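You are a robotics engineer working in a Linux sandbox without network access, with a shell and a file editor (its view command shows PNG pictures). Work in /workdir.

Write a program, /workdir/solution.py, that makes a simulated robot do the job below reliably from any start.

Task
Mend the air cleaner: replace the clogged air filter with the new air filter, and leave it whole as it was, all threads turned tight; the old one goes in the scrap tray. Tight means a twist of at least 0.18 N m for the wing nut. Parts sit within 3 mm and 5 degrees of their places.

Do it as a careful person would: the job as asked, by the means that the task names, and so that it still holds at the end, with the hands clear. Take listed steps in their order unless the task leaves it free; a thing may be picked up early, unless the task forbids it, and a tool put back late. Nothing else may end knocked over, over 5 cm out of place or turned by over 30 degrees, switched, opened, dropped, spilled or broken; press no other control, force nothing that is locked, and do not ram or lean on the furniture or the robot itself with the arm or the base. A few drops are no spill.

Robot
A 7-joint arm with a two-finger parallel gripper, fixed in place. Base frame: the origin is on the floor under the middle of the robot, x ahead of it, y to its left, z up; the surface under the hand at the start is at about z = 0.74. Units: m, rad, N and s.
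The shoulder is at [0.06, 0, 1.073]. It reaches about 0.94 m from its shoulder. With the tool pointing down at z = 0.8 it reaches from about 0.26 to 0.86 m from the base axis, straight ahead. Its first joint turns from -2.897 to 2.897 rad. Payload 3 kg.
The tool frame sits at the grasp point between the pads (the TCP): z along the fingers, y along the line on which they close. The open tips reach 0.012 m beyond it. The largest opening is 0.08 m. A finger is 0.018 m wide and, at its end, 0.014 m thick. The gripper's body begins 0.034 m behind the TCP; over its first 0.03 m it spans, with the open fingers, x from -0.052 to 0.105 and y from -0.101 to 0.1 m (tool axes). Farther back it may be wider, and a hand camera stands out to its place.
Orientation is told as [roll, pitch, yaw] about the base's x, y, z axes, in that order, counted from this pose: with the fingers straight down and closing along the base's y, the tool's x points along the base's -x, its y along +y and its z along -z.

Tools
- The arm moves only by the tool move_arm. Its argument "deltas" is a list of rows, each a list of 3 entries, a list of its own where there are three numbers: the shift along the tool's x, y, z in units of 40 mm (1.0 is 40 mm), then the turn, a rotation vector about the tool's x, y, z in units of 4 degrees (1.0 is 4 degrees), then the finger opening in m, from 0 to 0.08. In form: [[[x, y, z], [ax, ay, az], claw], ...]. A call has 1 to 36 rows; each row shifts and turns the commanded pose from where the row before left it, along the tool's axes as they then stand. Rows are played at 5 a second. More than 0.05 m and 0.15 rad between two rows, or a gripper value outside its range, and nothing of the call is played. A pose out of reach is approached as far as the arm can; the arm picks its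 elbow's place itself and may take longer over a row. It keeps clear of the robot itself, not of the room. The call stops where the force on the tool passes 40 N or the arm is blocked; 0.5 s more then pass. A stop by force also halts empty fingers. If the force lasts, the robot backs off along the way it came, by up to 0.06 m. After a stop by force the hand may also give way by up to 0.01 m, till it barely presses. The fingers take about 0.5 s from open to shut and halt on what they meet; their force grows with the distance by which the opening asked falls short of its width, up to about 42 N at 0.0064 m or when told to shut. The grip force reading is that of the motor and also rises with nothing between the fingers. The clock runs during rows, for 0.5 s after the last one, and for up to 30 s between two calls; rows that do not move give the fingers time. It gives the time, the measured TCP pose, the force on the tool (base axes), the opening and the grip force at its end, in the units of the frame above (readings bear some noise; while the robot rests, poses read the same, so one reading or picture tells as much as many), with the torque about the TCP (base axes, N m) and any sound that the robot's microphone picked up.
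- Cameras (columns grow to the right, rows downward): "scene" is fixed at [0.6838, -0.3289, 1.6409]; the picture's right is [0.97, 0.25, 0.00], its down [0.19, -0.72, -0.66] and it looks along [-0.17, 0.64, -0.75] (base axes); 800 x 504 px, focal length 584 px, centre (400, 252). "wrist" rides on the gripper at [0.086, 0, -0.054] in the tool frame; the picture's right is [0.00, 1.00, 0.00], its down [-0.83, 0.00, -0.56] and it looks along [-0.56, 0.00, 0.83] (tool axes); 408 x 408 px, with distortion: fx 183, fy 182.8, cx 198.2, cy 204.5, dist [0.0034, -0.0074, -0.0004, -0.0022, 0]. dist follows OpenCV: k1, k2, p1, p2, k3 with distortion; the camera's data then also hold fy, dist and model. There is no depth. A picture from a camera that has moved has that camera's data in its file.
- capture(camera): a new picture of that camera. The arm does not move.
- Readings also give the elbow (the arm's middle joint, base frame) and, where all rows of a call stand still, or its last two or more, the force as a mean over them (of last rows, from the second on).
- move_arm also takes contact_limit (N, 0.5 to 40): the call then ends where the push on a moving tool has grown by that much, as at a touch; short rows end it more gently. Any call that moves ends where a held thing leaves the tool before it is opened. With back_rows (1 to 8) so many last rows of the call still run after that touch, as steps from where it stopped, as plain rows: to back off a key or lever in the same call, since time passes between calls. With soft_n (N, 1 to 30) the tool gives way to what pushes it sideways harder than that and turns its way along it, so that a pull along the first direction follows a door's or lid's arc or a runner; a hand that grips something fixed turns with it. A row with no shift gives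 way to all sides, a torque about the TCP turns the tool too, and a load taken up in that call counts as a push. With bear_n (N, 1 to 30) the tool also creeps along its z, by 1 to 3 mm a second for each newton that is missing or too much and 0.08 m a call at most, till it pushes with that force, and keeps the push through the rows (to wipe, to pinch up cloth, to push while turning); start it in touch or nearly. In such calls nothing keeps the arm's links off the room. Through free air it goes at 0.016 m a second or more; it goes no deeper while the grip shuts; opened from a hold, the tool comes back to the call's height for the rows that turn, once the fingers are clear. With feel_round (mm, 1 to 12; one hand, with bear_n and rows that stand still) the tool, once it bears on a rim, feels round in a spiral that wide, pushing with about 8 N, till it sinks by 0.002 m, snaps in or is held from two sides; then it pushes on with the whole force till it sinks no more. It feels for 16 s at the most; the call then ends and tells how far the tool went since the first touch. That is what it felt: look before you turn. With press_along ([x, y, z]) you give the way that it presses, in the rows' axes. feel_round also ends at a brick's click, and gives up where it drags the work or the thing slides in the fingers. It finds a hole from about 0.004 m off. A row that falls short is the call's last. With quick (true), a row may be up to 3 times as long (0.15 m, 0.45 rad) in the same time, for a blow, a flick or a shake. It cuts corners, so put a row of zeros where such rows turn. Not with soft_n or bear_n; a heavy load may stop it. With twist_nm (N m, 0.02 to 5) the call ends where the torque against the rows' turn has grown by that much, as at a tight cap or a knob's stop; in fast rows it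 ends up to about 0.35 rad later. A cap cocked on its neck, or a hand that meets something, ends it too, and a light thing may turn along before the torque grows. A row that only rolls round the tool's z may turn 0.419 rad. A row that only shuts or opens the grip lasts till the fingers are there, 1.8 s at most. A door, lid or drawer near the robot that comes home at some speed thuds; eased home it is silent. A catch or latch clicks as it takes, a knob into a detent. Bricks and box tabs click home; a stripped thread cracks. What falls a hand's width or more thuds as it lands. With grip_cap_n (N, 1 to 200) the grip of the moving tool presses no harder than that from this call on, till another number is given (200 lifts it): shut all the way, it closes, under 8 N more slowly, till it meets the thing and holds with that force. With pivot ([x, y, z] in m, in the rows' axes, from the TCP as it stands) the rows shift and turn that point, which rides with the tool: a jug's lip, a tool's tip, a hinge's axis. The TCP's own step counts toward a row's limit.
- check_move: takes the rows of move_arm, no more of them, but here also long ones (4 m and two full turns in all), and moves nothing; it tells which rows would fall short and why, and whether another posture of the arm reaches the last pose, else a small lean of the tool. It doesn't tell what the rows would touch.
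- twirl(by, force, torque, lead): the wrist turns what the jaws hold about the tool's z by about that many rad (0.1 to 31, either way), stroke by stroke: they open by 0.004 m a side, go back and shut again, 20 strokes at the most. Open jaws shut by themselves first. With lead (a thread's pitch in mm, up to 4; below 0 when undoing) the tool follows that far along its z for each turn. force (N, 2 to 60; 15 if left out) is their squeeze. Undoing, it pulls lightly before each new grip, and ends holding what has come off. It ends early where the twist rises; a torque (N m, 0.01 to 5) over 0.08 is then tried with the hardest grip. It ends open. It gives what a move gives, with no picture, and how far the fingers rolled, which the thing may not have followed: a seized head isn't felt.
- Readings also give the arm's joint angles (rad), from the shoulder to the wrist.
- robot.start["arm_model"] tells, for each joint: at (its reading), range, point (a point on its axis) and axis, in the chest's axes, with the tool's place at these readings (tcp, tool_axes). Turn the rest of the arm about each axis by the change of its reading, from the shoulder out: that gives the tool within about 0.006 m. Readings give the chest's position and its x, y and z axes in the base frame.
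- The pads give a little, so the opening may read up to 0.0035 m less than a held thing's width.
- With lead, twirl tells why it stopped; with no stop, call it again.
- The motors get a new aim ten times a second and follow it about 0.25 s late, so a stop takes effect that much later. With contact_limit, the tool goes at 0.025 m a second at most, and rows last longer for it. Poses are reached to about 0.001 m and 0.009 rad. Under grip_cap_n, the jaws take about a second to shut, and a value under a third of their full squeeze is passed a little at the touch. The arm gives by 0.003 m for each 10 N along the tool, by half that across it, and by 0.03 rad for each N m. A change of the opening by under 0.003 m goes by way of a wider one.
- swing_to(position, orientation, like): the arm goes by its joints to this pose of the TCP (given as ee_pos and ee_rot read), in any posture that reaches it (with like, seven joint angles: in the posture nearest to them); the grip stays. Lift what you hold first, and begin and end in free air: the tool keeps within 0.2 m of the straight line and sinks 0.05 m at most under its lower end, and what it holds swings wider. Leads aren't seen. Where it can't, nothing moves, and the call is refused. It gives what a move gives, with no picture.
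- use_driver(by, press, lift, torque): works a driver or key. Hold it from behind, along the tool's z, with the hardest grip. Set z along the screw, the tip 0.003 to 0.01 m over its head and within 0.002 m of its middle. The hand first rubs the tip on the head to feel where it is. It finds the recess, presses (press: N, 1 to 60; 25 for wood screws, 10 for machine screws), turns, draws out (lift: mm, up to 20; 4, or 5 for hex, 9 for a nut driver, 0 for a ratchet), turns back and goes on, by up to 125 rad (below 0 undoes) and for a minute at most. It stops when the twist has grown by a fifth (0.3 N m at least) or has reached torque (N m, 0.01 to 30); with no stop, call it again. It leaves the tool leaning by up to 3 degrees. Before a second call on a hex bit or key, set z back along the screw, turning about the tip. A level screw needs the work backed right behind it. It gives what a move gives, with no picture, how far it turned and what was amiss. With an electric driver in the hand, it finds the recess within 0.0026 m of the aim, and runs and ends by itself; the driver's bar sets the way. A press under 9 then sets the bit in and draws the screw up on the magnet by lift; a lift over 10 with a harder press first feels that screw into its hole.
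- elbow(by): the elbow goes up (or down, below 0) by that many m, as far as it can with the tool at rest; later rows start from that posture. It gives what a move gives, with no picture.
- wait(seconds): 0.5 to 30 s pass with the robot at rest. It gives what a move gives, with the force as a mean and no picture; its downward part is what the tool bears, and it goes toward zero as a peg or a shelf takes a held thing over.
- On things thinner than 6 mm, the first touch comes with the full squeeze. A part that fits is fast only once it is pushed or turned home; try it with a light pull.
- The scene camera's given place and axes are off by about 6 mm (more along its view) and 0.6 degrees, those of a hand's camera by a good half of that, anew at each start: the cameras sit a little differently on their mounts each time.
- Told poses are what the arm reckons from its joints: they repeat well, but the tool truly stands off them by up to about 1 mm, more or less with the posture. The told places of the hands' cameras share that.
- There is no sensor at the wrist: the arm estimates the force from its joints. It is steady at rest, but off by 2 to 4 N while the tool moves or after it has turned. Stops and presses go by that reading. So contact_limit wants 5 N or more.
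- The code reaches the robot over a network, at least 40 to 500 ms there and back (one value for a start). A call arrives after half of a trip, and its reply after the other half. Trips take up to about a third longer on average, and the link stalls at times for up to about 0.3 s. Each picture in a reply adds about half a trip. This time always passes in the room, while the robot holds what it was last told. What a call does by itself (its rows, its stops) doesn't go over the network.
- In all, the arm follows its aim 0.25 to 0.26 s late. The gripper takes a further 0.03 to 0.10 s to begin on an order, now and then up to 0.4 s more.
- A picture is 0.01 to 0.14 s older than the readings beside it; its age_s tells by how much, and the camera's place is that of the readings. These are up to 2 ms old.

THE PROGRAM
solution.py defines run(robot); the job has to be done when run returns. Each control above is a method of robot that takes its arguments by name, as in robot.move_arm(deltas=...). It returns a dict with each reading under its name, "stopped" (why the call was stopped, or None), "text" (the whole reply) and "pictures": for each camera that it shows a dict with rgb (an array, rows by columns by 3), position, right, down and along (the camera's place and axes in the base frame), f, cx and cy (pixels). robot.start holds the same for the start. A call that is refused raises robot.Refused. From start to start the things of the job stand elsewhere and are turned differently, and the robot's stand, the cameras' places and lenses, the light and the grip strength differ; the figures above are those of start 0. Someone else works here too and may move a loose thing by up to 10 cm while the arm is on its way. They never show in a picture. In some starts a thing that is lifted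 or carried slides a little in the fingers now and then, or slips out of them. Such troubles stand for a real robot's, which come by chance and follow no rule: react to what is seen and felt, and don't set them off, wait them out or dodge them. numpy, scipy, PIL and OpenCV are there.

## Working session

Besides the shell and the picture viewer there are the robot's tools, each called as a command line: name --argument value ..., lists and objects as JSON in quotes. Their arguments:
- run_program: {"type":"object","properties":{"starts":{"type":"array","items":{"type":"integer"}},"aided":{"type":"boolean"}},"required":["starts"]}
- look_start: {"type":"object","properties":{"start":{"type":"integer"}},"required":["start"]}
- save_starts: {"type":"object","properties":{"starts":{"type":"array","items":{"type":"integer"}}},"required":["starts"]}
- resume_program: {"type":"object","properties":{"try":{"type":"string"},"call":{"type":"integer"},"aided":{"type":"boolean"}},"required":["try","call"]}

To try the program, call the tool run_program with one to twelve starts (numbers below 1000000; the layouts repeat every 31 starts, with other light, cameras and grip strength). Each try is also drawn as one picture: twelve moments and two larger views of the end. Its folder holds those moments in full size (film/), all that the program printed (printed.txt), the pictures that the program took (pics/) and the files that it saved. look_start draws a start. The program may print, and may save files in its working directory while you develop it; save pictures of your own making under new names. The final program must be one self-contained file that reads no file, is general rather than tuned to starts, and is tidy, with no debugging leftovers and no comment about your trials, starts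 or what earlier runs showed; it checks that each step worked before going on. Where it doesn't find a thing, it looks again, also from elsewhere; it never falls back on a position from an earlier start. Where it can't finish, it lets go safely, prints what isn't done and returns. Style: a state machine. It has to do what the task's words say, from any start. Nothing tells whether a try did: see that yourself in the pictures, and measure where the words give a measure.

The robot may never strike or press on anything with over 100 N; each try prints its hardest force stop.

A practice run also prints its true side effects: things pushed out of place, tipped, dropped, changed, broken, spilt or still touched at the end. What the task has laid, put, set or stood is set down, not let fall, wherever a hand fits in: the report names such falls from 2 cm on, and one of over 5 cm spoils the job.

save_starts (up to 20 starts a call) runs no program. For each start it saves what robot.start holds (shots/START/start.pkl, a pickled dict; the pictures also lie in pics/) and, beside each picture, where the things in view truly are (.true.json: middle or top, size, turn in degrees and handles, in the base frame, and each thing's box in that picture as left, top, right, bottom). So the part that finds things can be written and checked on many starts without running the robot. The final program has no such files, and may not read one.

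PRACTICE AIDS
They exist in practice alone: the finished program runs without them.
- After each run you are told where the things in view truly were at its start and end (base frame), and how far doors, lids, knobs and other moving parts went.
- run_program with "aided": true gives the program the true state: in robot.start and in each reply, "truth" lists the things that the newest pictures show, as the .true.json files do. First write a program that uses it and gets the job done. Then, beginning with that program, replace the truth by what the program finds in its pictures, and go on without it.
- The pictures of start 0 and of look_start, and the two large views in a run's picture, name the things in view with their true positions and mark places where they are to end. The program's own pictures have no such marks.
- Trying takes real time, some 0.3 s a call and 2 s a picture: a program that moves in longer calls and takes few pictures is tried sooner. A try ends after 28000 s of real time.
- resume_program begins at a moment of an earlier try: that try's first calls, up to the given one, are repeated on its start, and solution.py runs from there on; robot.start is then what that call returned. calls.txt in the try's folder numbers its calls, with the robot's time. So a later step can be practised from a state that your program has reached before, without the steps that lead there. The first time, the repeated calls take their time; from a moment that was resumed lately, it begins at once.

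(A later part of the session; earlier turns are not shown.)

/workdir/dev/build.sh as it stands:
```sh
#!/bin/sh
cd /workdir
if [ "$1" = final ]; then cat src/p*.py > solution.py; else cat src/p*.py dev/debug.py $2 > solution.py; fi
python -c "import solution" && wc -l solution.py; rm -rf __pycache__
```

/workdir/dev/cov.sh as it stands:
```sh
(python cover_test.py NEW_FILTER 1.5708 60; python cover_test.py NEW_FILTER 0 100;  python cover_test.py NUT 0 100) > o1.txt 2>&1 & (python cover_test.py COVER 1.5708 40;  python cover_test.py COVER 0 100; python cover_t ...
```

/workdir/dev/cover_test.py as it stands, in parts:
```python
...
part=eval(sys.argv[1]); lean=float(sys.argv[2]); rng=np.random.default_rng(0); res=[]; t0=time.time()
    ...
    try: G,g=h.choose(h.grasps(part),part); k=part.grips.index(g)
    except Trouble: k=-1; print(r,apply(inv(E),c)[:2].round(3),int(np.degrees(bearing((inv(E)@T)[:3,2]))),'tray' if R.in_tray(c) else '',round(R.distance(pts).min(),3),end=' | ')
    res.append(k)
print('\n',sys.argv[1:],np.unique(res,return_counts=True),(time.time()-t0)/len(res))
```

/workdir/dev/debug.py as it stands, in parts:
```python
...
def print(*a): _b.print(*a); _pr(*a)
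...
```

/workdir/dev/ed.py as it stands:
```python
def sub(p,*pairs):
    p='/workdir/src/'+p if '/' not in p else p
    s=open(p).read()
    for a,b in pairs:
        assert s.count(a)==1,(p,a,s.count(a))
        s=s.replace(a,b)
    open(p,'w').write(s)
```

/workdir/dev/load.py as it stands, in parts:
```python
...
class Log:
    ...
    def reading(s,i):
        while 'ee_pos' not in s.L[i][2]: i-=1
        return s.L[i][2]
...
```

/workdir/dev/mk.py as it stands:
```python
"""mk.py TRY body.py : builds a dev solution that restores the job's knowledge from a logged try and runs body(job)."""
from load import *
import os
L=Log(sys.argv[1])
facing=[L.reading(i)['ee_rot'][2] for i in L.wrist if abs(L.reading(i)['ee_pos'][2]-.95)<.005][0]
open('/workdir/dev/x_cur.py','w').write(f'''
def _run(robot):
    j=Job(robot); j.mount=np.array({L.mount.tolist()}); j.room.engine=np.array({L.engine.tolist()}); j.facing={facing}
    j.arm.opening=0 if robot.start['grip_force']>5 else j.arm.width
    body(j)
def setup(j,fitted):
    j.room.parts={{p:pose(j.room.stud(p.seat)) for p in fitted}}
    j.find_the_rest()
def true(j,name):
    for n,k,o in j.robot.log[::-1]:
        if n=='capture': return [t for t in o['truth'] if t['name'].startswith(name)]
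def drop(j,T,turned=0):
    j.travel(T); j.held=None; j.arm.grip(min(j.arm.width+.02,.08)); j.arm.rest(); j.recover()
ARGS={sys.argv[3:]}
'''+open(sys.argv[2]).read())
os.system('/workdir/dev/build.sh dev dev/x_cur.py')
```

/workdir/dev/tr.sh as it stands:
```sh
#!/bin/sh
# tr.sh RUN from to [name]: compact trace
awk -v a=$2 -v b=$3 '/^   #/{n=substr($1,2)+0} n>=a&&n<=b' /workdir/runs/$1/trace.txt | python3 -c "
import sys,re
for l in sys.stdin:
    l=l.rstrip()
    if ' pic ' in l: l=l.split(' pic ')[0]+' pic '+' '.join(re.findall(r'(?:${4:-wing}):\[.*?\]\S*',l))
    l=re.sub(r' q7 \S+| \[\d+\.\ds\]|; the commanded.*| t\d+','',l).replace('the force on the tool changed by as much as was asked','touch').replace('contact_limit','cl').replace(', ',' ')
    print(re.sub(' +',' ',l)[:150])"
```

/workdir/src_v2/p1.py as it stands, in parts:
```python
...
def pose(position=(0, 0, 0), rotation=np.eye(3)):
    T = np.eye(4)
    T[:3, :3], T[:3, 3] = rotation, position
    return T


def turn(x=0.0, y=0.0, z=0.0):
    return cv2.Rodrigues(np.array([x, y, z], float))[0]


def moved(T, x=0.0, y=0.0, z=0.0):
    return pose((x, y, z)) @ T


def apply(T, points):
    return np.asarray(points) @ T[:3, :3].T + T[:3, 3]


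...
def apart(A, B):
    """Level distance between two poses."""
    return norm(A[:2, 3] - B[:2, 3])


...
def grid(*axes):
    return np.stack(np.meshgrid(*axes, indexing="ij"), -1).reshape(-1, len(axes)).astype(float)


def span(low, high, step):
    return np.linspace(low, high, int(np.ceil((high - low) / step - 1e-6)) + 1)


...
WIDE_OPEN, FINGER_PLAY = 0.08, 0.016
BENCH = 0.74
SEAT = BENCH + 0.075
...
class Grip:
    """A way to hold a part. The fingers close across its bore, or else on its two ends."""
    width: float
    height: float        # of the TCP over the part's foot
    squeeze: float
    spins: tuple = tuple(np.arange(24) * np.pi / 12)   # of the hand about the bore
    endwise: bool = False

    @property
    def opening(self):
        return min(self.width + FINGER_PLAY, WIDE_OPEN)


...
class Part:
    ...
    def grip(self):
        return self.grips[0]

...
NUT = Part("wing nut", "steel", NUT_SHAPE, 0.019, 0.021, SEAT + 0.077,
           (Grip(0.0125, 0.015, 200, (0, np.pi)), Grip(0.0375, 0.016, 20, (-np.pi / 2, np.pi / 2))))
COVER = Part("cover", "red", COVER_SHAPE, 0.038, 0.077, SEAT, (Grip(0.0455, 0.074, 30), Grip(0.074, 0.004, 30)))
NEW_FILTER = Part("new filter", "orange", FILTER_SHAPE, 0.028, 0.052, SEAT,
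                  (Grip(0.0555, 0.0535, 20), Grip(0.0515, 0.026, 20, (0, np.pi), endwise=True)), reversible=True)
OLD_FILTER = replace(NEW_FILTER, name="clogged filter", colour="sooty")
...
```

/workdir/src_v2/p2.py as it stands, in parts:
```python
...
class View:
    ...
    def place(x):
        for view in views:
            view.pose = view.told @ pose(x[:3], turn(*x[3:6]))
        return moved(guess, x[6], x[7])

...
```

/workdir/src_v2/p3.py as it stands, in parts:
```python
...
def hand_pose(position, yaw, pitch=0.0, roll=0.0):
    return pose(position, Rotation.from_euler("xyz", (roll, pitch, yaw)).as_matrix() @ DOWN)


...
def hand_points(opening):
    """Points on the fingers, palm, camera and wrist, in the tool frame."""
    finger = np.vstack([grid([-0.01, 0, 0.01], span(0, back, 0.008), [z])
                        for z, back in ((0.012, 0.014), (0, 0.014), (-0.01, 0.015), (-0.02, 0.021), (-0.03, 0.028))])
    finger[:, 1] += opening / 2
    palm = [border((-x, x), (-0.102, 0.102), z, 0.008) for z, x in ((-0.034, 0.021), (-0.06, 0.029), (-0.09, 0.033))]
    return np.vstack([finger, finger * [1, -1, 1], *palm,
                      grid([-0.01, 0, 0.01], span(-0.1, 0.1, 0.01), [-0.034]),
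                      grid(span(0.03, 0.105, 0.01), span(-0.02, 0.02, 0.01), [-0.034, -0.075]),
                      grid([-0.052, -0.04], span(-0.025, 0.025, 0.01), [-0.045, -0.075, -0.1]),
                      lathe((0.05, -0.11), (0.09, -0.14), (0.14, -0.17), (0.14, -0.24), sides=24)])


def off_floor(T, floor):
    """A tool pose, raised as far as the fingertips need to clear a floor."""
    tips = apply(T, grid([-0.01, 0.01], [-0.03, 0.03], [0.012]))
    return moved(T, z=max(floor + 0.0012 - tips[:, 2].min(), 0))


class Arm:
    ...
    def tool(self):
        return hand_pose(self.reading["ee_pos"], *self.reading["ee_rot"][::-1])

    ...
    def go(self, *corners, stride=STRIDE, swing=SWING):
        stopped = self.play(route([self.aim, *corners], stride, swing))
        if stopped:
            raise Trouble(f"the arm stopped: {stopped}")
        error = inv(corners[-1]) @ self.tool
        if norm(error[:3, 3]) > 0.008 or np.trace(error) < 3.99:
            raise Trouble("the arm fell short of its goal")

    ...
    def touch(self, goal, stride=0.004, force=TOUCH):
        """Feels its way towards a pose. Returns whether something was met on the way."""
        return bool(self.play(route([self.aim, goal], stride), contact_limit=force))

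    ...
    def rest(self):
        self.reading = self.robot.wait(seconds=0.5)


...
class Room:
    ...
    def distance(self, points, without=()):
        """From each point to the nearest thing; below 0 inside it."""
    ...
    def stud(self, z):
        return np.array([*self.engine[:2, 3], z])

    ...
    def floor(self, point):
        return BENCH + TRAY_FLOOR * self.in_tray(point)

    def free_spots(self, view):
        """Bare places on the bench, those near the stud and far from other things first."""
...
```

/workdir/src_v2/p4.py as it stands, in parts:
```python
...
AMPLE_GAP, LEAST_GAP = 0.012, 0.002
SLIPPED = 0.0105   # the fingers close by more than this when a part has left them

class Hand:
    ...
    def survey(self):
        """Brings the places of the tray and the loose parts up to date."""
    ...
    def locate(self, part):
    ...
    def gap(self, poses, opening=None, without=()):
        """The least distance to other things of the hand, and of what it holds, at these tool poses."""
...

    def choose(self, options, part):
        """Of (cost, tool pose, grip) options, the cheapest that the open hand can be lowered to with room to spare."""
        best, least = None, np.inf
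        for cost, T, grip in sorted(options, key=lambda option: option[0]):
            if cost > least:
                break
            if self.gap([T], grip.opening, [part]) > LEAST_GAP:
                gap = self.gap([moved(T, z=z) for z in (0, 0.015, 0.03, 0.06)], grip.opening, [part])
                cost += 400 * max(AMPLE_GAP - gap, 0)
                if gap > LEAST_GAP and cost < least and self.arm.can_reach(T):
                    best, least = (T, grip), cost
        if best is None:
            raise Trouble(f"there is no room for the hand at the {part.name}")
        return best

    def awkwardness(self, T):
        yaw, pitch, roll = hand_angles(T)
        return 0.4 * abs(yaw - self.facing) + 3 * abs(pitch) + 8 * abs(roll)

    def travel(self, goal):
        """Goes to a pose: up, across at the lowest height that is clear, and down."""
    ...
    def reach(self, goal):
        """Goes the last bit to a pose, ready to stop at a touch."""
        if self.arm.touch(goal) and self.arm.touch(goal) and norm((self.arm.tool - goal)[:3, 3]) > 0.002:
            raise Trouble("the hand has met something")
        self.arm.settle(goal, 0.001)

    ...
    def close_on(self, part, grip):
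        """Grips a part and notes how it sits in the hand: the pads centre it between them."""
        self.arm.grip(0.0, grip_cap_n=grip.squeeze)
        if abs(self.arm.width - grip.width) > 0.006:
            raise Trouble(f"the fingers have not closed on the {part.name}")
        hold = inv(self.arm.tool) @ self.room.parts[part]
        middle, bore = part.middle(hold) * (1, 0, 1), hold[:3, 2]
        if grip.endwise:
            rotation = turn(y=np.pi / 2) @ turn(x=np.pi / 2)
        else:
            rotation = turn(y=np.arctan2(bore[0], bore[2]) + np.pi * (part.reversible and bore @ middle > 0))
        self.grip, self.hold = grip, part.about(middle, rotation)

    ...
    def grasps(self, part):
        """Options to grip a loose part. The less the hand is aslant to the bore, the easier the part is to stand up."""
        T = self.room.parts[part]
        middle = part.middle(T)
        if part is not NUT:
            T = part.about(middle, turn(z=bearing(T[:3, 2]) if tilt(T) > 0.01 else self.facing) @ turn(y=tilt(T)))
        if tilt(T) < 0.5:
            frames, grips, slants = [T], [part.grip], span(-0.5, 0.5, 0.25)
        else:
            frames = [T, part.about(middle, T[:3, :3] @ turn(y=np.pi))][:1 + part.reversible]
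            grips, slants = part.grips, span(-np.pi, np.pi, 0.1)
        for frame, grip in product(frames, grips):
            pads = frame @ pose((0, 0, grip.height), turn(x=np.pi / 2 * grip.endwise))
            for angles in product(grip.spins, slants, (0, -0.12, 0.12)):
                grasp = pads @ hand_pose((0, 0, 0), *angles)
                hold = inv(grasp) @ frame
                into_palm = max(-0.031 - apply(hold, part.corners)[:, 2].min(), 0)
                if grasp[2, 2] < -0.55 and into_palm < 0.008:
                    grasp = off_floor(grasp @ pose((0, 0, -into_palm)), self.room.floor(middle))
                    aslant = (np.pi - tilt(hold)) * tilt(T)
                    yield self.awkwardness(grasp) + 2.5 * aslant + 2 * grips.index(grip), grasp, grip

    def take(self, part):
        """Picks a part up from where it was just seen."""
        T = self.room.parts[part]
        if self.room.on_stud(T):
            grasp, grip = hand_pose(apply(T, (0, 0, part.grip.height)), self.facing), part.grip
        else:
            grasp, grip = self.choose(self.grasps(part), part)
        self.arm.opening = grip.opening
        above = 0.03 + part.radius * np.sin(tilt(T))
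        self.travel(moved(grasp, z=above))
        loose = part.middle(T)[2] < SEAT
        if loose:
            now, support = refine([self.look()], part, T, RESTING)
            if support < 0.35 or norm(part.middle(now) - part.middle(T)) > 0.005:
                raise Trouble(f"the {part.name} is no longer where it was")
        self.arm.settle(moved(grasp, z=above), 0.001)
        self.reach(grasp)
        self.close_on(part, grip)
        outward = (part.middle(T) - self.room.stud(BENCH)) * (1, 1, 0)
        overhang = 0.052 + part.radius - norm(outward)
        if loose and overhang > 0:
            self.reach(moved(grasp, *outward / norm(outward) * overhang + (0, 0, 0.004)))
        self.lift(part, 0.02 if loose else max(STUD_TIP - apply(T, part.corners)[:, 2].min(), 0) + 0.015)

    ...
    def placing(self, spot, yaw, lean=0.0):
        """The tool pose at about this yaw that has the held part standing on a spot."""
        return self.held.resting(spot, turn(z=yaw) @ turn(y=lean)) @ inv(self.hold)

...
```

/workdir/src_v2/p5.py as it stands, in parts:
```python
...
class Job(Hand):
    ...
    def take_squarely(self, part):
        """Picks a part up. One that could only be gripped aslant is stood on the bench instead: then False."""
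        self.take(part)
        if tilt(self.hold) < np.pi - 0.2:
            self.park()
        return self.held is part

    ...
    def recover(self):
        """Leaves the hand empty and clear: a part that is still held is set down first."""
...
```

View /workdir/runs/025_start29/film.png

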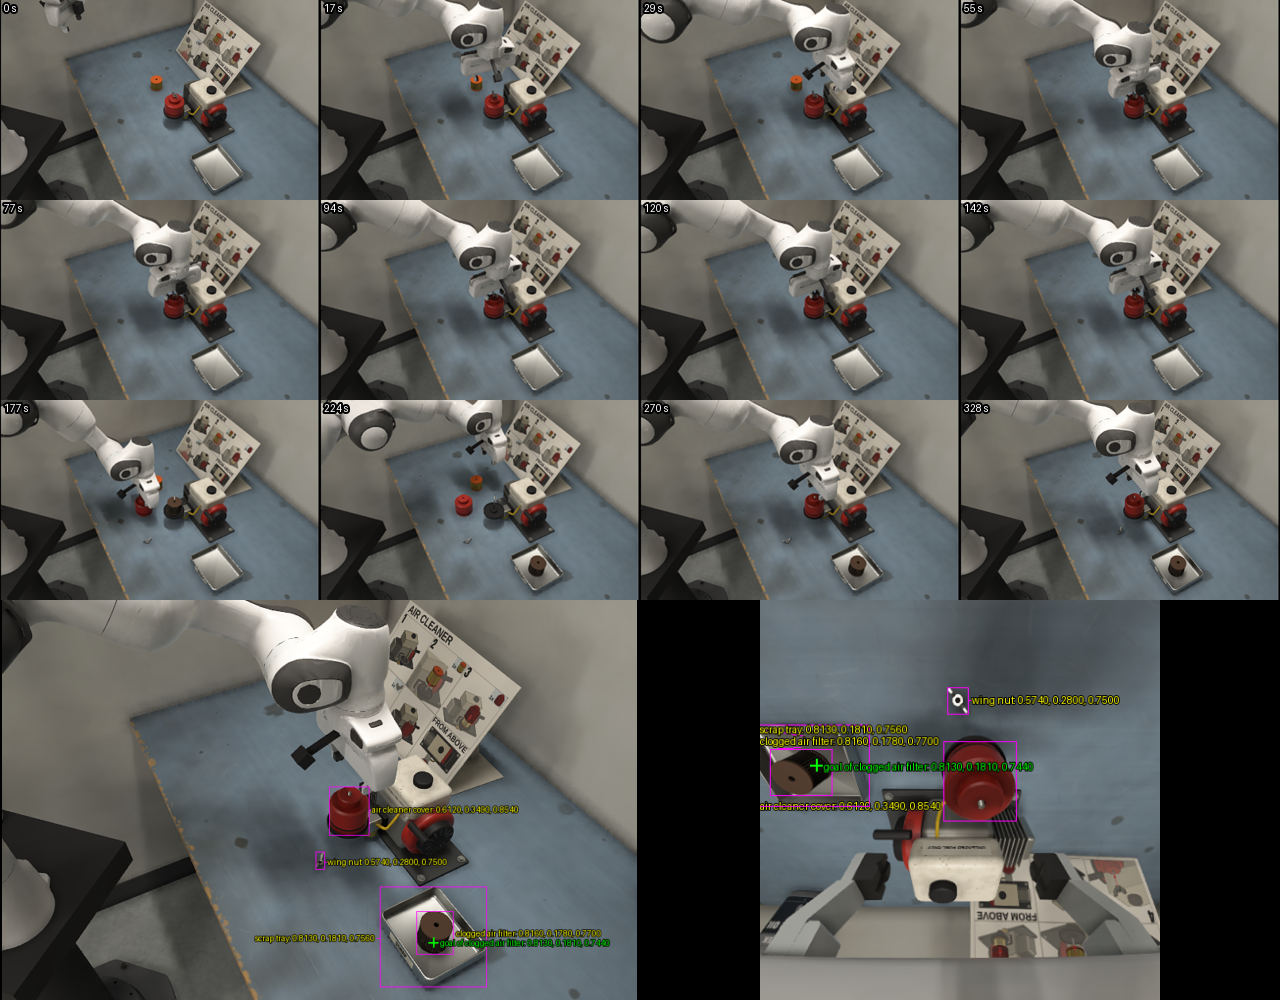

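```bash
cd /workdir && dev/tr.sh 025_start30 84 135 | cut -c1-170; echo; dev/tr.sh 025_start19 228 242
```

```text
 #84 r1 {'grip_cap_n': 200} [0.188 0.628 0.9133] [0.0 0.002 0.019] F [-1.3 10.9 1.5] Mz 0.1 w 0.0122
 #85 r8 {'twist_nm': 0.8} [0.1874 0.6279 0.914] [-0.002 0.0 -3.128] F [5.2 2.7 -1.2] Mz -0.01 w 0.0122
 #86 r1 [0.1874 0.6279 0.914] [-0.004 0.0 -3.128] F [3.3 3.3 -6.8] Mz -0.06 w 0.0122
 #87 r1 {'cl': 15} [0.1874 0.6279 0.914] [-0.004 0.0 -3.128] F [0.8 6.6 -3.8] Mz 0.0 w 0.0122
 #88 r1 [0.1874 0.628 0.914] [-0.002 0.0 -3.128] F [-0.3 0.1 -1.0] Mz 0.0 w 0.0502
 #89 r8 [0.1876 0.6247 0.9141] [-0.003 0.004 0.01] F [-3.3 3.5 1.8] Mz 0.06 w 0.0502
 #90 r1 [0.1869 0.6264 0.9128] [-0.004 0.003 0.021] F [-3.0 2.4 -0.6] Mz 0.05 w 0.0502
 #91 r1 {'grip_cap_n': 200} [0.1871 0.628 0.9133] [0.0 0.002 0.021] F [-3.6 7.1 1.8] Mz 0.03 w 0.0122
 #92 r8 {'twist_nm': 0.8} [0.1883 0.6279 0.9137] [-0.004 0.004 -3.122] F [7.1 2.6 -3.6] Mz -0.01 w 0.0122
 #93 r1 [0.1883 0.628 0.9137] [-0.002 0.004 -3.122] F [5.9 1.1 -8.7] Mz 0.0 w 0.0122
 #94 r1 {'cl': 15} [0.1883 0.6279 0.9137] [-0.002 0.004 -3.122] F [0.7 6.4 -3.0] Mz -0.01 w 0.0122
 #95 r1 [0.1882 0.628 0.9138] [-0.002 0.004 -3.122] F [-0.2 -0.1 1.3] Mz 0.0 w 0.0502
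 #96 r8 [0.1875 0.6254 0.9152] [0.0 0.0 0.011] F [-4.0 5.1 0.8] Mz 0.03 w 0.0502
 #97 r1 [0.1877 0.6264 0.9139] [0.0 0.0 0.021] F [-4.4 6.3 0.7] Mz 0.03 w 0.0502
 #98 r1 {'grip_cap_n': 200} [0.1877 0.6279 0.9144] [0.002 0.0 0.021] F [-4.1 10.6 2.4] Mz 0.04 w 0.0122
 #99 r8 {'twist_nm': 0.8} [0.1871 0.6276 0.9144] [-0.005 0.004 -3.114] F [4.5 -0.2 -1.2] Mz -0.19 w 0.0122
 #100 r1 [0.1864 0.6279 0.9162] [-0.005 0.002 -3.116] F [6.8 -5.1 -0.5] Mz -0.15 w 0.0122 stops so far: 1 the hardest at 40 N stopped in row 1: the fo
While trying to take off the wing nut: the arm stopped: stopped in row 1: the force on the tool passed its limit at 40 N (the readings are from after 
 #101 r1 [0.1866 0.6276 0.9171] [-0.005 0.002 -3.117] F [4.8 -4.3 -0.3] Mz -0.17 w 0.0284 stops so far: 1 the hardest at 40 N
 #102 r4 [0.1869 0.6274 0.981] [-0.005 0.002 -3.117] F [4.7 -4.2 -1.0] Mz -0.08 w 0.0284 stops so far: 1 the hardest at 40 N
 #103 r14 [0.1866 0.6871 0.959] [0.002 -0.004 1.585] F [3.1 -2.9 -0.1] Mz 0.02 w 0.0284 stops so far: 1 the hardest at 40 N
 #104 pic wing:[0.187 0.628 0.908]y-179.0t0
 recognise (<[0.1875 0.6268 0.898 ] yaw 0.7 tilt 0.0> 0.8372)
 find_fitted(wing nut) -> <[0.1876 0.6271 0.898 ] yaw 0.7 tilt 0.0> 
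 examine(wing nut [0.1876 0.6271 0.9085]) -> <[0.1876 0.6271 0.898 ] yaw 0.7 tilt 0.0> 
 #105 r14 [0.1875 0.6268 0.9432] [0.0 -0.002 0.014] F [-0.3 0.4 -0.7] Mz 0.01 w 0.0502 stops so far: 1 the hardest at 40 N
 #106 r8 {'cl': 5.5} [0.1885 0.6274 0.9125] [-0.002 -0.002 0.016] F [1.1 -1.8 0.3] Mz -0.01 w 0.0502 stops so far: 1 the hardest at 40 N
 #107 r1 [0.187 0.6271 0.9128] [-0.002 -0.002 0.016] F [0.0 -1.6 0.1] Mz -0.09 w 0.0502 stops so far: 1 the hardest at 40 N
 #108 r1 {'grip_cap_n': 200} [0.1871 0.6274 0.9128] [0.0 -0.002 0.016] F [0.5 1.3 -0.4] Mz -0.11 w 0.0122 stops so far: 1 the hardest at 40 N
 #109 r1 {'bear_n': 4 'twist_nm': 0.4} [0.1873 0.6274 0.9127] [-0.002 -0.002 0.016] F [-1.4 0.9 3.2] Mz -0.12 w 0.0122 stops so far: 1 the hardest at 
 #110 r1 [0.1872 0.6276 0.9137] [0.001 0.0 0.017] F [-1.1 1.5 -1.2] Mz -0.13 w 0.0122 stops so far: 1 the hardest at 40 N
 #111 r1 {'cl': 15} [0.1872 0.6276 0.9127] [0.001 0.0 0.017] F [-2.3 1.9 0.1] Mz 0.03 w 0.0122 stops so far: 1 the hardest at 40 N
 #112 r1 [0.1881 0.6272 0.9117] [0.001 0.0 0.017] F [-0.7 1.0 1.0] Mz 0.03 w 0.0502 stops so far: 1 the hardest at 40 N
 #113 r8 [0.1874 0.6268 0.9135] [-0.002 0.002 -3.116] F [3.3 -3.0 -0.7] Mz -0.01 w 0.0502 stops so far: 1 the hardest at 40 N
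 #114 r1 {'grip_cap_n': 200} [0.1877 0.6276 0.9131] [-0.003 0.002 -3.126] F [3.4 -3.1 2.3] Mz 0.02 w 0.0122 stops so far: 1 the hardest at 40 N
 #115 r16 {'bear_n': 4 'twist_nm': 0.4} [0.1876 0.6279 0.9127] [0.002 0.003 0.01] F [1.1 2.9 4.9] Mz 0.09 w 0.0122 stops so far: 1 the hardest at 40 N
 #116 r1 [0.1876 0.6279 0.9127] [0.0 0.003 0.01] F [2.1 4.5 -0.5] Mz 0.12 w 0.0122 stops so far: 1 the hardest at 40 N
 #117 r1 {'cl': 15} [0.1876 0.6279 0.9127] [0.0 0.003 0.01] F [1.2 4.3 0.5] Mz 0.0 w 0.0122 stops so far: 1 the hardest at 40 N
 #118 r1 [0.1876 0.6279 0.9127] [0.0 0.003 0.01] F [-0.4 0.6 0.8] Mz -0.01 w 0.0502 stops so far: 1 the hardest at 40 N
 #119 r8 [0.1876 0.626 0.9127] [0.0 0.002 -3.119] F [2.0 -4.6 -1.4] Mz -0.18 w 0.0502 stops so far: 1 the hardest at 40 N
 #120 r1 {'grip_cap_n': 200} [0.1875 0.6279 0.9129] [-0.004 0.002 -3.124] F [3.4 2.2 -0.4] Mz -0.12 w 0.0122 stops so far: 1 the hardest at 40 N
 #121 r1 {'twist_nm': 0.8} [0.1875 0.6279 0.9129] [-0.004 0.002 -3.124] F [0.2 6.2 -0.3] Mz -0.01 w 0.0122 stops so far: 1 the hardest at 40 N
 #122 r1 [0.1875 0.6279 0.9129] [0.0 -0.002 -3.124] F [-0.5 5.5 -3.4] Mz 0.0 w 0.0122 stops so far: 1 the hardest at 40 N
 #123 r1 {'cl': 15} [0.1875 0.6279 0.9129] [0.0 0.0 -3.124] F [-0.2 5.3 -1.4] Mz -0.01 w 0.0122 stops so far: 1 the hardest at 40 N
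 #124 r1 [0.1875 0.628 0.913] [0.002 0.0 -3.124] F [0.2 0.3 -0.8] Mz 0.01 w 0.0502 stops so far: 1 the hardest at 40 N
 #125 r8 [0.1873 0.6259 0.9133] [0.0 -0.002 0.013] F [-3.2 5.5 0.2] Mz 0.08 w 0.0502 stops so far: 1 the hardest at 40 N
 #126 r1 [0.1872 0.6258 0.9125] [-0.002 -0.002 0.014] F [-2.7 5.8 -0.1] Mz 0.06 w 0.0502 stops so far: 1 the hardest at 40 N
 #127 r1 [0.1876 0.6269 0.9124] [-0.002 -0.002 0.014] F [-3.0 4.9 0.6] Mz 0.07 w 0.0502 stops so far: 1 the hardest at 40 N
 #128 r1 {'grip_cap_n': 200} [0.1874 0.6281 0.9126] [0.002 -0.002 0.014] F [-2.2 9.6 -0.4] Mz 0.04 w 0.0122 stops so far: 1 the hardest at 40 N
 #129 r8 {'twist_nm': 0.8} [0.1876 0.6275 0.9138] [-0.004 0.002 -3.12] F [-0.2 -1.6 -1.3] Mz -0.05 w 0.0122 stops so far: 1 the hardest at 40 N
 #130 r1 [0.1881 0.6259 0.917] [0.0 0.002 -3.123] F [0.4 -5.6 -1.9] Mz -0.04 w 0.0122 stops so far: 1 the hardest at 40 N
 #131 r3 {'cl': 8} [0.1875 0.6273 0.9263] [0.0 0.002 -3.124] F [2.0 0.8 1.3] Mz 0.0 w 0.0122 stops so far: 1 the hardest at 40 N
 #132 r1 [0.1874 0.6269 0.9362] [0.0 0.0 -3.124] F [0.6 0.2 2.3] Mz -0.06 w 0.0122 stops so far: 1 the hardest at 40 N
 lift(wing nut 0.0100) -> None <[-0.0001 0. 0.0151] yaw 180.0 tilt 179.9>
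 choose(<generator object Hand.placings at 0x7f80a89b50e0> wing nut) -> (<[0.0473 0.5876 0.7551] yaw -111.5 tilt 179.9> Grip(width=0.0125 height=0.015
 #133 r15 [0.0459 0.617 0.8711] [0.005 -0.005 1.597] F [-0.7 2.2 0.8] Mz 0.09 w 0.0122 stops so far: 1 the hardest at 40 N
 #134 pic wing:[0.046 0.617 0.866]y92.0t1
 check_hold() -> True <[-0.0001 0. 0.0151] yaw 180.0 tilt 179.9>
 #135 r7 [0.0476 0.5875 0.7801] [0.001 -0.003 1.199] F [0.3 3.4 1.5] Mz 0.07 w 0.0122 stops so far: 1 the hardest at 40 N

 #228 r1 {'grip_cap_n': 200} [0.138 0.5779 0.9102] [-0.005 0.0 -3.112] F [-1.7 4.4 0.0] Mz -0.01 w 0.0124
 #229 r8 {'twist_nm': 0.4} [0.136 0.5779 0.9097] [0.002 0.003 0.016] F [0.3 5.1 1.6] Mz -0.17 w 0.0124
 #230 r1 [0.1362 0.5777 0.9097] [0.002 0.003 0.014] F [2.1 1.4 1.7] Mz -0.19 w 0.0506
 #231 r8 [0.1363 0.5764 0.9099] [0.004 0.001 -3.098] F [2.3 -0.6 0.6] Mz -0.02 w 0.0506
 #232 r1 {'grip_cap_n': 200} [0.1367 0.5778 0.91] [0.0 0.002 -3.108] F [1.9 4.2 1.0] Mz -0.03 w 0.0124
 #233 r8 {'twist_nm': 0.4} [0.1372 0.5777 0.9093] [0.004 0.002 0.028] F [-0.5 5.5 0.4] Mz -0.23 w 0.0124
 #234 r1 [0.1371 0.5777 0.9093] [0.002 0.0 0.028] F [-1.6 1.4 -0.5] Mz -0.18 w 0.0506
 #235 r8 [0.1378 0.576 0.9087] [0.004 0.0 -3.11] F [-0.8 -0.7 0.7] Mz 0.07 w 0.0506
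 #236 r1 [0.1367 0.5768 0.9086] [0.004 0.0 -3.119] F [-1.1 -0.5 1.1] Mz 0.14 w 0.0506
 #237 r1 {'grip_cap_n': 200} [0.1366 0.578 0.9087] [0.004 0.0 -3.119] F [-1.2 -0.3 1.5] Mz 0.17 w 0.0124 stops so far: 1 the hardest at 40 N stopped i
 #238 r8 {'twist_nm': 0.4} [0.1372 0.578 0.9084] [0.002 -0.002 0.019] F [3.6 5.8 -1.0] Mz -0.52 w 0.0124 stops so far: 1 the hardest at 40 N
 #239 r1 [0.1366 0.5772 0.9083] [0.002 -0.002 0.028] F [1.5 2.1 -0.9] Mz -0.36 w 0.0506 stops so far: 1 the hardest at 40 N
 #240 r8 [0.1369 0.577 0.9083] [-0.002 0.005 -3.108] F [-0.1 -0.2 -2.7] Mz -0.13 w 0.0506 stops so far: 1 the hardest at 40 N
 #241 r1 {'grip_cap_n': 200} [0.1371 0.5779 0.9083] [-0.009 0.0 -3.11] F [0.2 3.4 -2.6] Mz -0.11 w 0.0124 stops so far: 1 the hardest at 40 N
 #242 r8 {'twist_nm': 0.4} [0.1368 0.578 0.9079] [0.002 0.0 0.023] F [3.2 8.2 1.1] Mz -0.18 w 0.0124 stops so far: 1 the hardest at 40 N
```

```bash
cd /workdir/dev && cat > b_probe.py <<'E'
def body(j):
    setup(j,[NEW_FILTER,COVER]); j.locate(NUT)
    print('nut',apply(inv(j.room.engine),j.room.parts[NUT][:3,3]))
    a=j.arm; a.grip(0.03)
    E=pose(j.room.stud(BENCH),turn(z=j.facing))   # x towards the engine
    for z,side,pitch in eval(ARGS[0]):
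        def at(d,dz=0): return hand_pose(apply(E,(-d,side,z+dz)),j.facing,pitch)
        if apart(a.tool,at(.13))>.08 or a.tool[2,3]>.85: j.travel(at(.13,.03))
        a.go(at(.13))
        hit=a.touch(at(0.03),0.004,6)
        q=apply(inv(E),a.tool[:3,3]); F=np.array(a.reading['ft_force']); M=np.array(a.reading['moment']); R=a.tool[:3,:3]
        print('PROBE',z,side,pitch,'hit',hit,q,'F',R.T@F,'M',R.T@M,'model gap',round(j.gap([a.tool]),4))
        a.go(at(.13))
E
python mk.py 012_start10 b_probe.py '[(.045,0,0),(.045,.03,0),(.045,-.03,0),(.045,.06,0),(.045,-.06,0),(.075,0,0),(.09,0,0),(.045,0,-.25),(.045,0,-.44),(.045,.03,-.44),(.045,-.03,-.44)]'
```

```text
1425 solution.py
```

resume_program --try "012_start10" --call 174 --aided true

```text
start 10: the program ran to its end; ended at 372 s after 46 calls; force stops 0; side effects: none; picture: runs/026_start10/film.png
truly, at the start (base frame, m): new air filter middle [0.581, -0.171, 0.766], turned 140.0 degrees; air cleaner cover middle [0.578, -0.237, 0.853], turned -90.0 degrees; wing nut middle [0.578, -0.237, 0.902], turned -90.0 degrees; scrap top [0.603, -0.497, 0.744], turned -90.0 degrees
truly, at the end (base frame, m): air cleaner cover middle [0.579, -0.237, 0.854], turned -89.0 degrees; wing nut middle [0.437, -0.278, 0.75], turned 0.0 degrees; clogged air filter middle [0.608, -0.496, 0.77], turned -90.0 degrees; scrap top [0.603, -0.497, 0.744], turned -90.0 degrees; scrap tray middle [0.603, -0.497, 0.756], turned -90.0 degrees
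nut [ 0.041  -0.1406  0.    ]
PROBE 0.045 0 0 hit True [-0.0867 -0.0008  0.0453] F [-0.195  -0.502   0.0004] M [-0.092   0.2391  0.1802] model gap -0.003
PROBE 0.045 0.03 0 hit True [-0.0831  0.0309  0.0451] F [ 2.593   0.4253 -0.8095] M [ 0.0637 -0.2887  0.161 ] model gap -0.0062
PROBE 0.045 -0.03 0 hit True [-0.0839 -0.0308  0.0442] F [ 2.8031 -0.572   0.9084] M [ 0.0417 -0.1496 -0.0799] model gap -0.0058
PROBE 0.045 0.06 0 hit True [-0.0609  0.06    0.0456] F [ 2.3036 -0.6793 -1.3046] M [-0.1783 -0.1216  0.3104] model gap -0.0058
PROBE 0.045 -0.06 0 hit True [-0.0544 -0.0605  0.0456] F [ 0.602  -0.1918 -1.1004] M [-0.1798 -0.0219  0.05  ] model gap -0.0125
PROBE 0.075 0 0 hit True [-0.0873 -0.0005  0.0738] F [0.498 0.205 0.8  ] M [-0.1395 -0.0514 -0.02  ] model gap -0.0024
PROBE 0.09 0 0 hit True [-0.0869 -0.0004  0.0899] F [-0.8081  0.8928 -1.5   ] M [0.3085 0.1628 0.01  ] model gap -0.0001
PROBE 0.045 0 -0.25 hit True [-0.0741  0.0002  0.0452] F [1.5503 0.6134 0.8427] M [-0.2201 -0.1019 -0.0573] model gap -0.0029
PROBE 0.045 0 -0.44 hit True [-0.063   0.0002  0.0444] F [ 1.9365  0.3157 -0.5747] M [-0.0564 -0.2503 -0.0075] model gap -0.0027
PROBE 0.045 0.03 -0.44 hit True [-0.0597  0.0304  0.0458] F [ 1.1122  1.7142 -0.6438] M [ 0.1816  0.2122 -0.0315] model gap -0.0056
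PROBE 0.045 -0.03 -0.44 hit True [-0.0585 -0.0304  0.0442] F [ 2.3704 -0.7667 -2.4725] M [ 0.273  -0.1916  0.3114] model gap -0.0065
```

```bash
cd /workdir/dev && cat ed.py && cat > e30.py <<'E'
from ed import sub
sub('p1.py',
('''    """A way to hold a part. The fingers close across its bore, or else on its two ends."""''','''    """A way to hold a part, with the fingers closing across its bore."""'''),
('''    endwise: bool = False
''',''),
('''0.028, 0.052, SEAT,
                  (Grip(0.0555, 0.0535, 20), Grip(0.0515, 0.026, 20, (0, np.pi), endwise=True)), reversible=True)''',
 '''0.028, 0.052, SEAT, (Grip(0.0555, 0.0535, 20),), reversible=True)'''),
('Grip(0.0125, 0.015, 200,','Grip(0.0125, 0.015, 60,'))
sub('p3.py',
('''grid([-0.052, -0.04], span(-0.025, 0.025, 0.01), [-0.045, -0.075, -0.1]),''','''grid([-0.05, -0.04], span(-0.016, 0.016, 0.008), [-0.044, -0.06, -0.08, -0.1]),'''),
('''def off_floor(T, floor):''','''def raised(T, by):
    return moved(T, z=by)


def backed(T, by):
    return T @ pose((0, 0, -by))


def off_floor(T, floor):'''))
sub('p4.py',
('''    def choose(self, options, part):
        """Of (cost, tool pose, grip) options, the cheapest that the open hand can be lowered to with room to spare."""''',
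'''    def choose(self, options, part, approach=raised):
        """Of (cost, tool pose, grip) options, the cheapest that the open hand can get to with room to spare."""'''),
('''[moved(T, z=z) for z in (0, 0.015, 0.03, 0.06)]''','''[approach(T, by) for by in (0, 0.015, 0.03, 0.06)]'''),
('''            pads = frame @ pose((0, 0, grip.height), turn(x=np.pi / 2 * grip.endwise))
''',''),
('grasp = pads @ hand_pose((0, 0, 0), *angles)','grasp = frame @ hand_pose((0, 0, grip.height), *angles)'),
('grasp @ pose((0, 0, -into_palm))','backed(grasp, into_palm)'),
('''        if grip.endwise:
            rotation = turn(y=np.pi / 2) @ turn(x=np.pi / 2)
        else:
            rotation = turn(y=np.arctan2(bore[0], bore[2]) + np.pi * (part.reversible and bore @ middle > 0))
''','''        rotation = turn(y=np.arctan2(bore[0], bore[2]) + np.pi * (part.reversible and bore @ middle > 0))
'''),
('''    def take(self, part):''','''    def pinches(self, part):
        """Options to get a loose part between the wide open fingers, no matter how."""
        middle, play = part.middle(self.room.parts[part]), WIDE_OPEN / 2 - part.radius - 0.004
        offsets = grid([-0.006, 0, 0.006], [-play, 0, play], [0, 0.45 * part.height])
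        for yaw, pitch, offset in product(Grip.spins, (0, -0.25, 0.25, -0.4, -0.46, 0.5), offsets):
            T = off_floor(hand_pose(middle + turn(z=yaw) @ offset, yaw, pitch), self.room.floor(middle))
            if self.gap([T], WIDE_OPEN) > LEAST_GAP:
                yield self.awkwardness(T) + abs(offset) @ (400, 50, 200), T, PINCH

    def draw_out(self, part):
        """Pinches a part that lies too cramped for a proper grip, and slides it to a roomy place."""
        pinch, grip = self.choose(self.pinches(part), part, backed)
        T = self.room.parts[part]
        points = np.vstack([apply(pinch, hand_points(grip.opening)), apply(T, part.corners)])
        least = min(self.room.distance(points, [part]).min() - 0.001, LEAST_GAP)
        shifts = (self.room.free_spots(self.chart)[:60] - part.middle(T)) * (1, 1, 0) + (0, 0, 0.002)
        shift = next((shift for shift in sorted(shifts, key=norm)
                      if self.room.distance(np.linspace(points, points + shift, 20), [part]).min() > least), None)
        if shift is not None:
            self.arm.opening = grip.opening
            self.travel(backed(pinch, 0.06))
            self.reach(pinch)
            self.arm.grip(0.0, grip_cap_n=grip.squeeze)
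            self.reach(moved(pinch, *shift))
            self.room.parts[part] = moved(T, *shift)

    def take(self, part):'''),
('''            grasp, grip = self.choose(self.grasps(part), part)
''','''            try:
                grasp, grip = self.choose(self.grasps(part), part)
            except Trouble:
                self.draw_out(part)
                raise
'''),
('SLIPPED = 0.0105','PINCH = Grip(WIDE_OPEN, 0, 15)\nSLIPPED = 0.0105'))
E
python e30.py && python - <<'E'
import re
s=open('cover_test.py').read()
s=s.replace("    except Trouble: k=-1;","""    except Trouble: k=-1
    if k<0:
      try: G,g=h.choose(h.pinches(part),part,backed); k=9
      except Trouble: k=-1;""")
open('cover_test.py','w').write(s)
E
head -20 load.py; export OMP_NUM_THREADS=1; ./build.sh dev; time sh cov.sh
```

```text
def sub(p,*pairs):
    p='/workdir/src/'+p if '/' not in p else p
    s=open(p).read()
    for a,b in pairs:
        assert s.count(a)==1,(p,a,s.count(a))
        s=s.replace(a,b)
    open(p,'w').write(s)
import sys,glob,types,time,pickle
sys.path.insert(0,'/workdir/dev')
from data import *
src=''.join(open(f).read() for f in sorted(glob.glob('/workdir/src/p*.py')))
open('/workdir/dev/prog.py','w').write(src)
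from prog import *
def toolpose(r): return pose(r['ee_pos'],Rotation.from_euler('xyz',r['ee_rot']).as_matrix()@DOWN)
def yawof(T): return np.degrees(bearing(T[:3,0]))
def bgr(v): return np.clip(v.rgb[...,::-1],0,255).astype(np.uint8).copy()
def tile(ims,cols,out='/workdir/dev/a.png'):
    h=max(i.shape[0] for i in ims);w=max(i.shape[1] for i in ims)
    M=np.zeros((h*((len(ims)+cols-1)//cols),w*cols,3),np.uint8)
    for k,i in enumerate(ims):
        if i.ndim==2: i=np.dstack([i]*3)
        M[k//cols*h:k//cols*h+i.shape[0],k%cols*w:k%cols*w+i.shape[1]]=i
    cv2.imwrite(out,M)
def maps(v):
    o=np.zeros(v.rgb.shape,np.uint8)+90
    for n,c in (('blue',(200,120,40)),('pale',(220,220,220)),('brown',(20,60,20)),('red',(0,0,255)),('orange',(0,200,255))): o[v.colours[n]>0]=c
    o[v.visible==0]//=3
1431 solution.py
11 [-0.075  0.049] -14  -0.026 | 
 ['NEW_FILTER', '1.5708', '60'] (array([-1,  0,  9]), array([ 1, 52,  7])) 2.032853734493256
11 [-0.075  0.049] 0  -0.026 | 10 [-0.059  0.049] 0  -0.026 | 17 [-0.053  0.007] 0  -0.026 | 
 ['NEW_FILTER', '0', '100'] (array([-1,  0,  9]), array([ 3, 95,  2])) 0.54690669298172
22 [ 0.033 -0.034] 0  -0.01 | 22 [ 0.001 -0.037] 0  -0.01 | 25 [ 0.047 -0.009] 0  -0.01 | 5 [ 0.041 -0.011] 0  -0.01 | 18 [-0.026 -0.017] 0  -0.01 | 18 [ 0.034 -0.01 ] 0  -0.01 | 24 [ 0.027 -0.026] 0  -0.01 | 21 [0.061 0.02 ] 0  -0.01 | 11 [-0.    -0.038] 0  -0.01 | 4 [-0.072  0.02 ] 0  -0.01 | 10 [ 0.033 -0.034] 0  -0.01 | 11 [ 0.026 -0.028] 0  -0.01 | 22 [ 0.033 -0.014] 0  -0.01 | 10 [ 0.005 -0.046] 0  -0.01 | 15 [-0.032  0.021] 0  -0.01 | 12 [-0.023 -0.028] 0  -0.01 | 25 [ 0.032 -0.039] 0  -0.01 | 17 [0.042 0.027] 0  -0.01 | 22 [ 0.019 -0.039] 0  -0.01 | 24 [ 0.037 -0.025] 0  -0.01 | 
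 ['NUT', '0', '100'] (array([-1,  0,  9]), array([20, 42, 38])) 3.8910041999816896

 ['COVER', '1.5708', '40'] (array([0, 1]), array([29, 11])) 0.7852438271045685

 ['COVER', '0', '100'] (array([0, 9]), array([99,  1])) 0.24555278778076173
22 [ 0.033 -0.034] -156  -0.01 | 22 [ 0.001 -0.037] 118  -0.01 | 25 [-0.016 -0.021] 15  -0.01 | 25 [ 0.047 -0.009] 102  -0.01 | 5 [ 0.041 -0.011] -92  -0.01 | 16 [-0.031  0.028] 101  -0.01 | 18 [-0.026 -0.017] 64  -0.01 | 18 [ 0.034 -0.01 ] -41  -0.01 | 24 [ 0.027 -0.026] 120  -0.01 | 21 [0.061 0.02 ] -151  -0.01 | 22 [-0.004 -0.031] -32  -0.01 | 11 [-0.    -0.038] 127  -0.01 | 4 [-0.072  0.02 ] 125  -0.01 | 10 [ 0.033 -0.034] 144  -0.01 | 11 [ 0.026 -0.028] 144  -0.01 | 22 [ 0.033 -0.014] -30  -0.01 | 10 [ 0.005 -0.046] 32  -0.01 | 19 [-0.025 -0.005] -20  -0.01 | 15 [-0.032  0.021] -29  -0.01 | 12 [-0.023 -0.028] -6  -0.01 | 25 [ 0.032 -0.039] -150  -0.01 | 17 [0.042 0.027] -72  -0.01 | 22 
 ['NUT', '1.5708', '100'] (array([-1,  1,  9]), array([25, 48, 27])) 3.531773865222931
real	9m27.294s
user	16m10.841s
sys	0m0.430s
```

```bash
cd /workdir/dev && cat > e31.py <<'E'
from ed import sub
sub('p4.py',
('''            if self.gap([T], WIDE_OPEN) > LEAST_GAP:
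                yield self.awkwardness(T) + abs(offset) @ (400, 50, 200), T, PINCH''','''            yield self.awkwardness(T) + abs(offset) @ (400, 0, 200), T, PINCH'''),
('self.choose(self.pinches(part), part, backed)','self.choose(self.pinches(part), None, backed)'))
E
python e31.py; sed -i 's/h.pinches(part),part,backed/h.pinches(part),None,backed/' cover_test.py
cat > b_stress.py <<'E'
def fetch(j,part):
    for k in range(7):
        try:
            j.locate(part)
            if j.take_squarely(part): return k
        except (Trouble,j.robot.Refused) as e:
            print('   trouble:',e,'at',len(j.robot.log)); j.recover()
    return None
def body(j):
    """args: fitted, part, list of (x,y,z,yaw,lean) drops in the engine frame"""
    fitted,part=eval(ARGS[0]),eval(ARGS[1])
    setup(j,fitted)
    if NUT not in fitted: j.locate(NUT)
    print('first',fetch(j,part))
    for x,y,z,yaw,lean in eval(ARGS[2]):
        try: j.travel(j.placing(apply(j.room.engine,(x,y,z)),j.facing+yaw,lean))
        except Trouble as e: print(e)
        j.arm.grip(min(j.arm.width+.02,.08)); j.arm.rest()
        j.held=None; j.recover(); j.survey()
        t=true(j,{NUT:'wing',COVER:'air cleaner cover',NEW_FILTER:'new',OLD_FILTER:'clog'}[part])
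        print('DROPPED',(x,y,z,yaw,lean),'at call',len(j.robot.log),[(apply(inv(j.room.engine),q['centre']),q['yaw'],q['tilt']) for q in t])
        k=fetch(j,part); print('  fetched after',k,'at call',len(j.robot.log))
        if k is None: break
E
python mk.py 025_start29 b_stress.py '[NEW_FILTER,COVER]' NUT '[(0.0,-0.065,0.16,0.2,0),(-0.06,-0.03,0.16,1.2,0),(0.06,-0.03,0.16,-0.6,0),(0.0,-0.058,0.16,1.57,0),(-0.07,0,0.16,0.7,0.4)]'
```

```text
1467 solution.py
```

resume_program --try "025_start29" --call 190 --aided true

```text
start 29: the program ran to its end; ended at 672 s after 191 calls; force stops 0; side effects: none; picture: runs/027_start29/film.png
truly, at the start (base frame, m): new air filter middle [0.48, 0.531, 0.766], turned 31.0 degrees; air cleaner cover middle [0.612, 0.347, 0.853], turned -45.0 degrees; wing nut middle [0.612, 0.347, 0.902], turned -45.0 degrees; scrap top [0.813, 0.181, 0.744], turned -45.0 degrees
truly, at the end (base frame, m): air cleaner cover middle [0.612, 0.349, 0.854], turned -45.0 degrees; wing nut middle [0.565, 0.346, 0.75], turned -94.0 degrees; clogged air filter middle [0.816, 0.178, 0.77], turned -39.0 degrees; scrap tray middle [0.813, 0.181, 0.756], turned -45.0 degrees; air cleaner leaflet middle [0.706, 0.749, 0.873], turned -49.0 degrees
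   trouble: there is no room for the hand at the wing nut at 21
first 1
DROPPED (0.0, -0.065, 0.16, 0.2, 0) at call 37 [(array([ 0.0005, -0.0647,  0.01  ]), 58.0, 0)]
   trouble: there is no room for the hand at the wing nut at 46
  fetched after 2 at call 76
DROPPED (-0.06, -0.03, 0.16, 1.2, 0) at call 83 [(array([-0.0616, -0.0305,  0.01  ]), 113.0, 0)]
   trouble: there is no room for the hand at the wing nut at 95
   trouble: there is no room for the hand at the wing nut at 103
  fetched after 2 at call 116
DROPPED (0.06, -0.03, 0.16, -0.6, 0) at call 123 [(array([ 0.06  , -0.0296,  0.01  ]), 12.0, 0)]
   trouble: there is no room for the hand at the wing nut at 135
  fetched after 1 at call 144
the arm stopped: stopped in row 12: the held thing left the tool; the commanded pose is now the measured one
DROPPED (0.0, -0.058, 0.16, 1.57, 0) at call 151 [(array([ 0.0343, -0.1059,  0.01  ]), 96.0, 0)]
  fetched after 1 at call 177
DROPPED (-0.07, 0, 0.16, 0.7, 0.4) at call 184 [(array([-0.0319, -0.0335,  0.01  ]), -94.0, 180)]
CRASH ime(); r=fn(*a,**k)
                              ~~^^^^^^^^
  File "solution.py", line 847, in choose
    raise Trouble(f"there is no room for the hand at the {part.name}")
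                                                          ^^^^^^^^^
AttributeError: 'NoneType' object has no attribute 'name'
```

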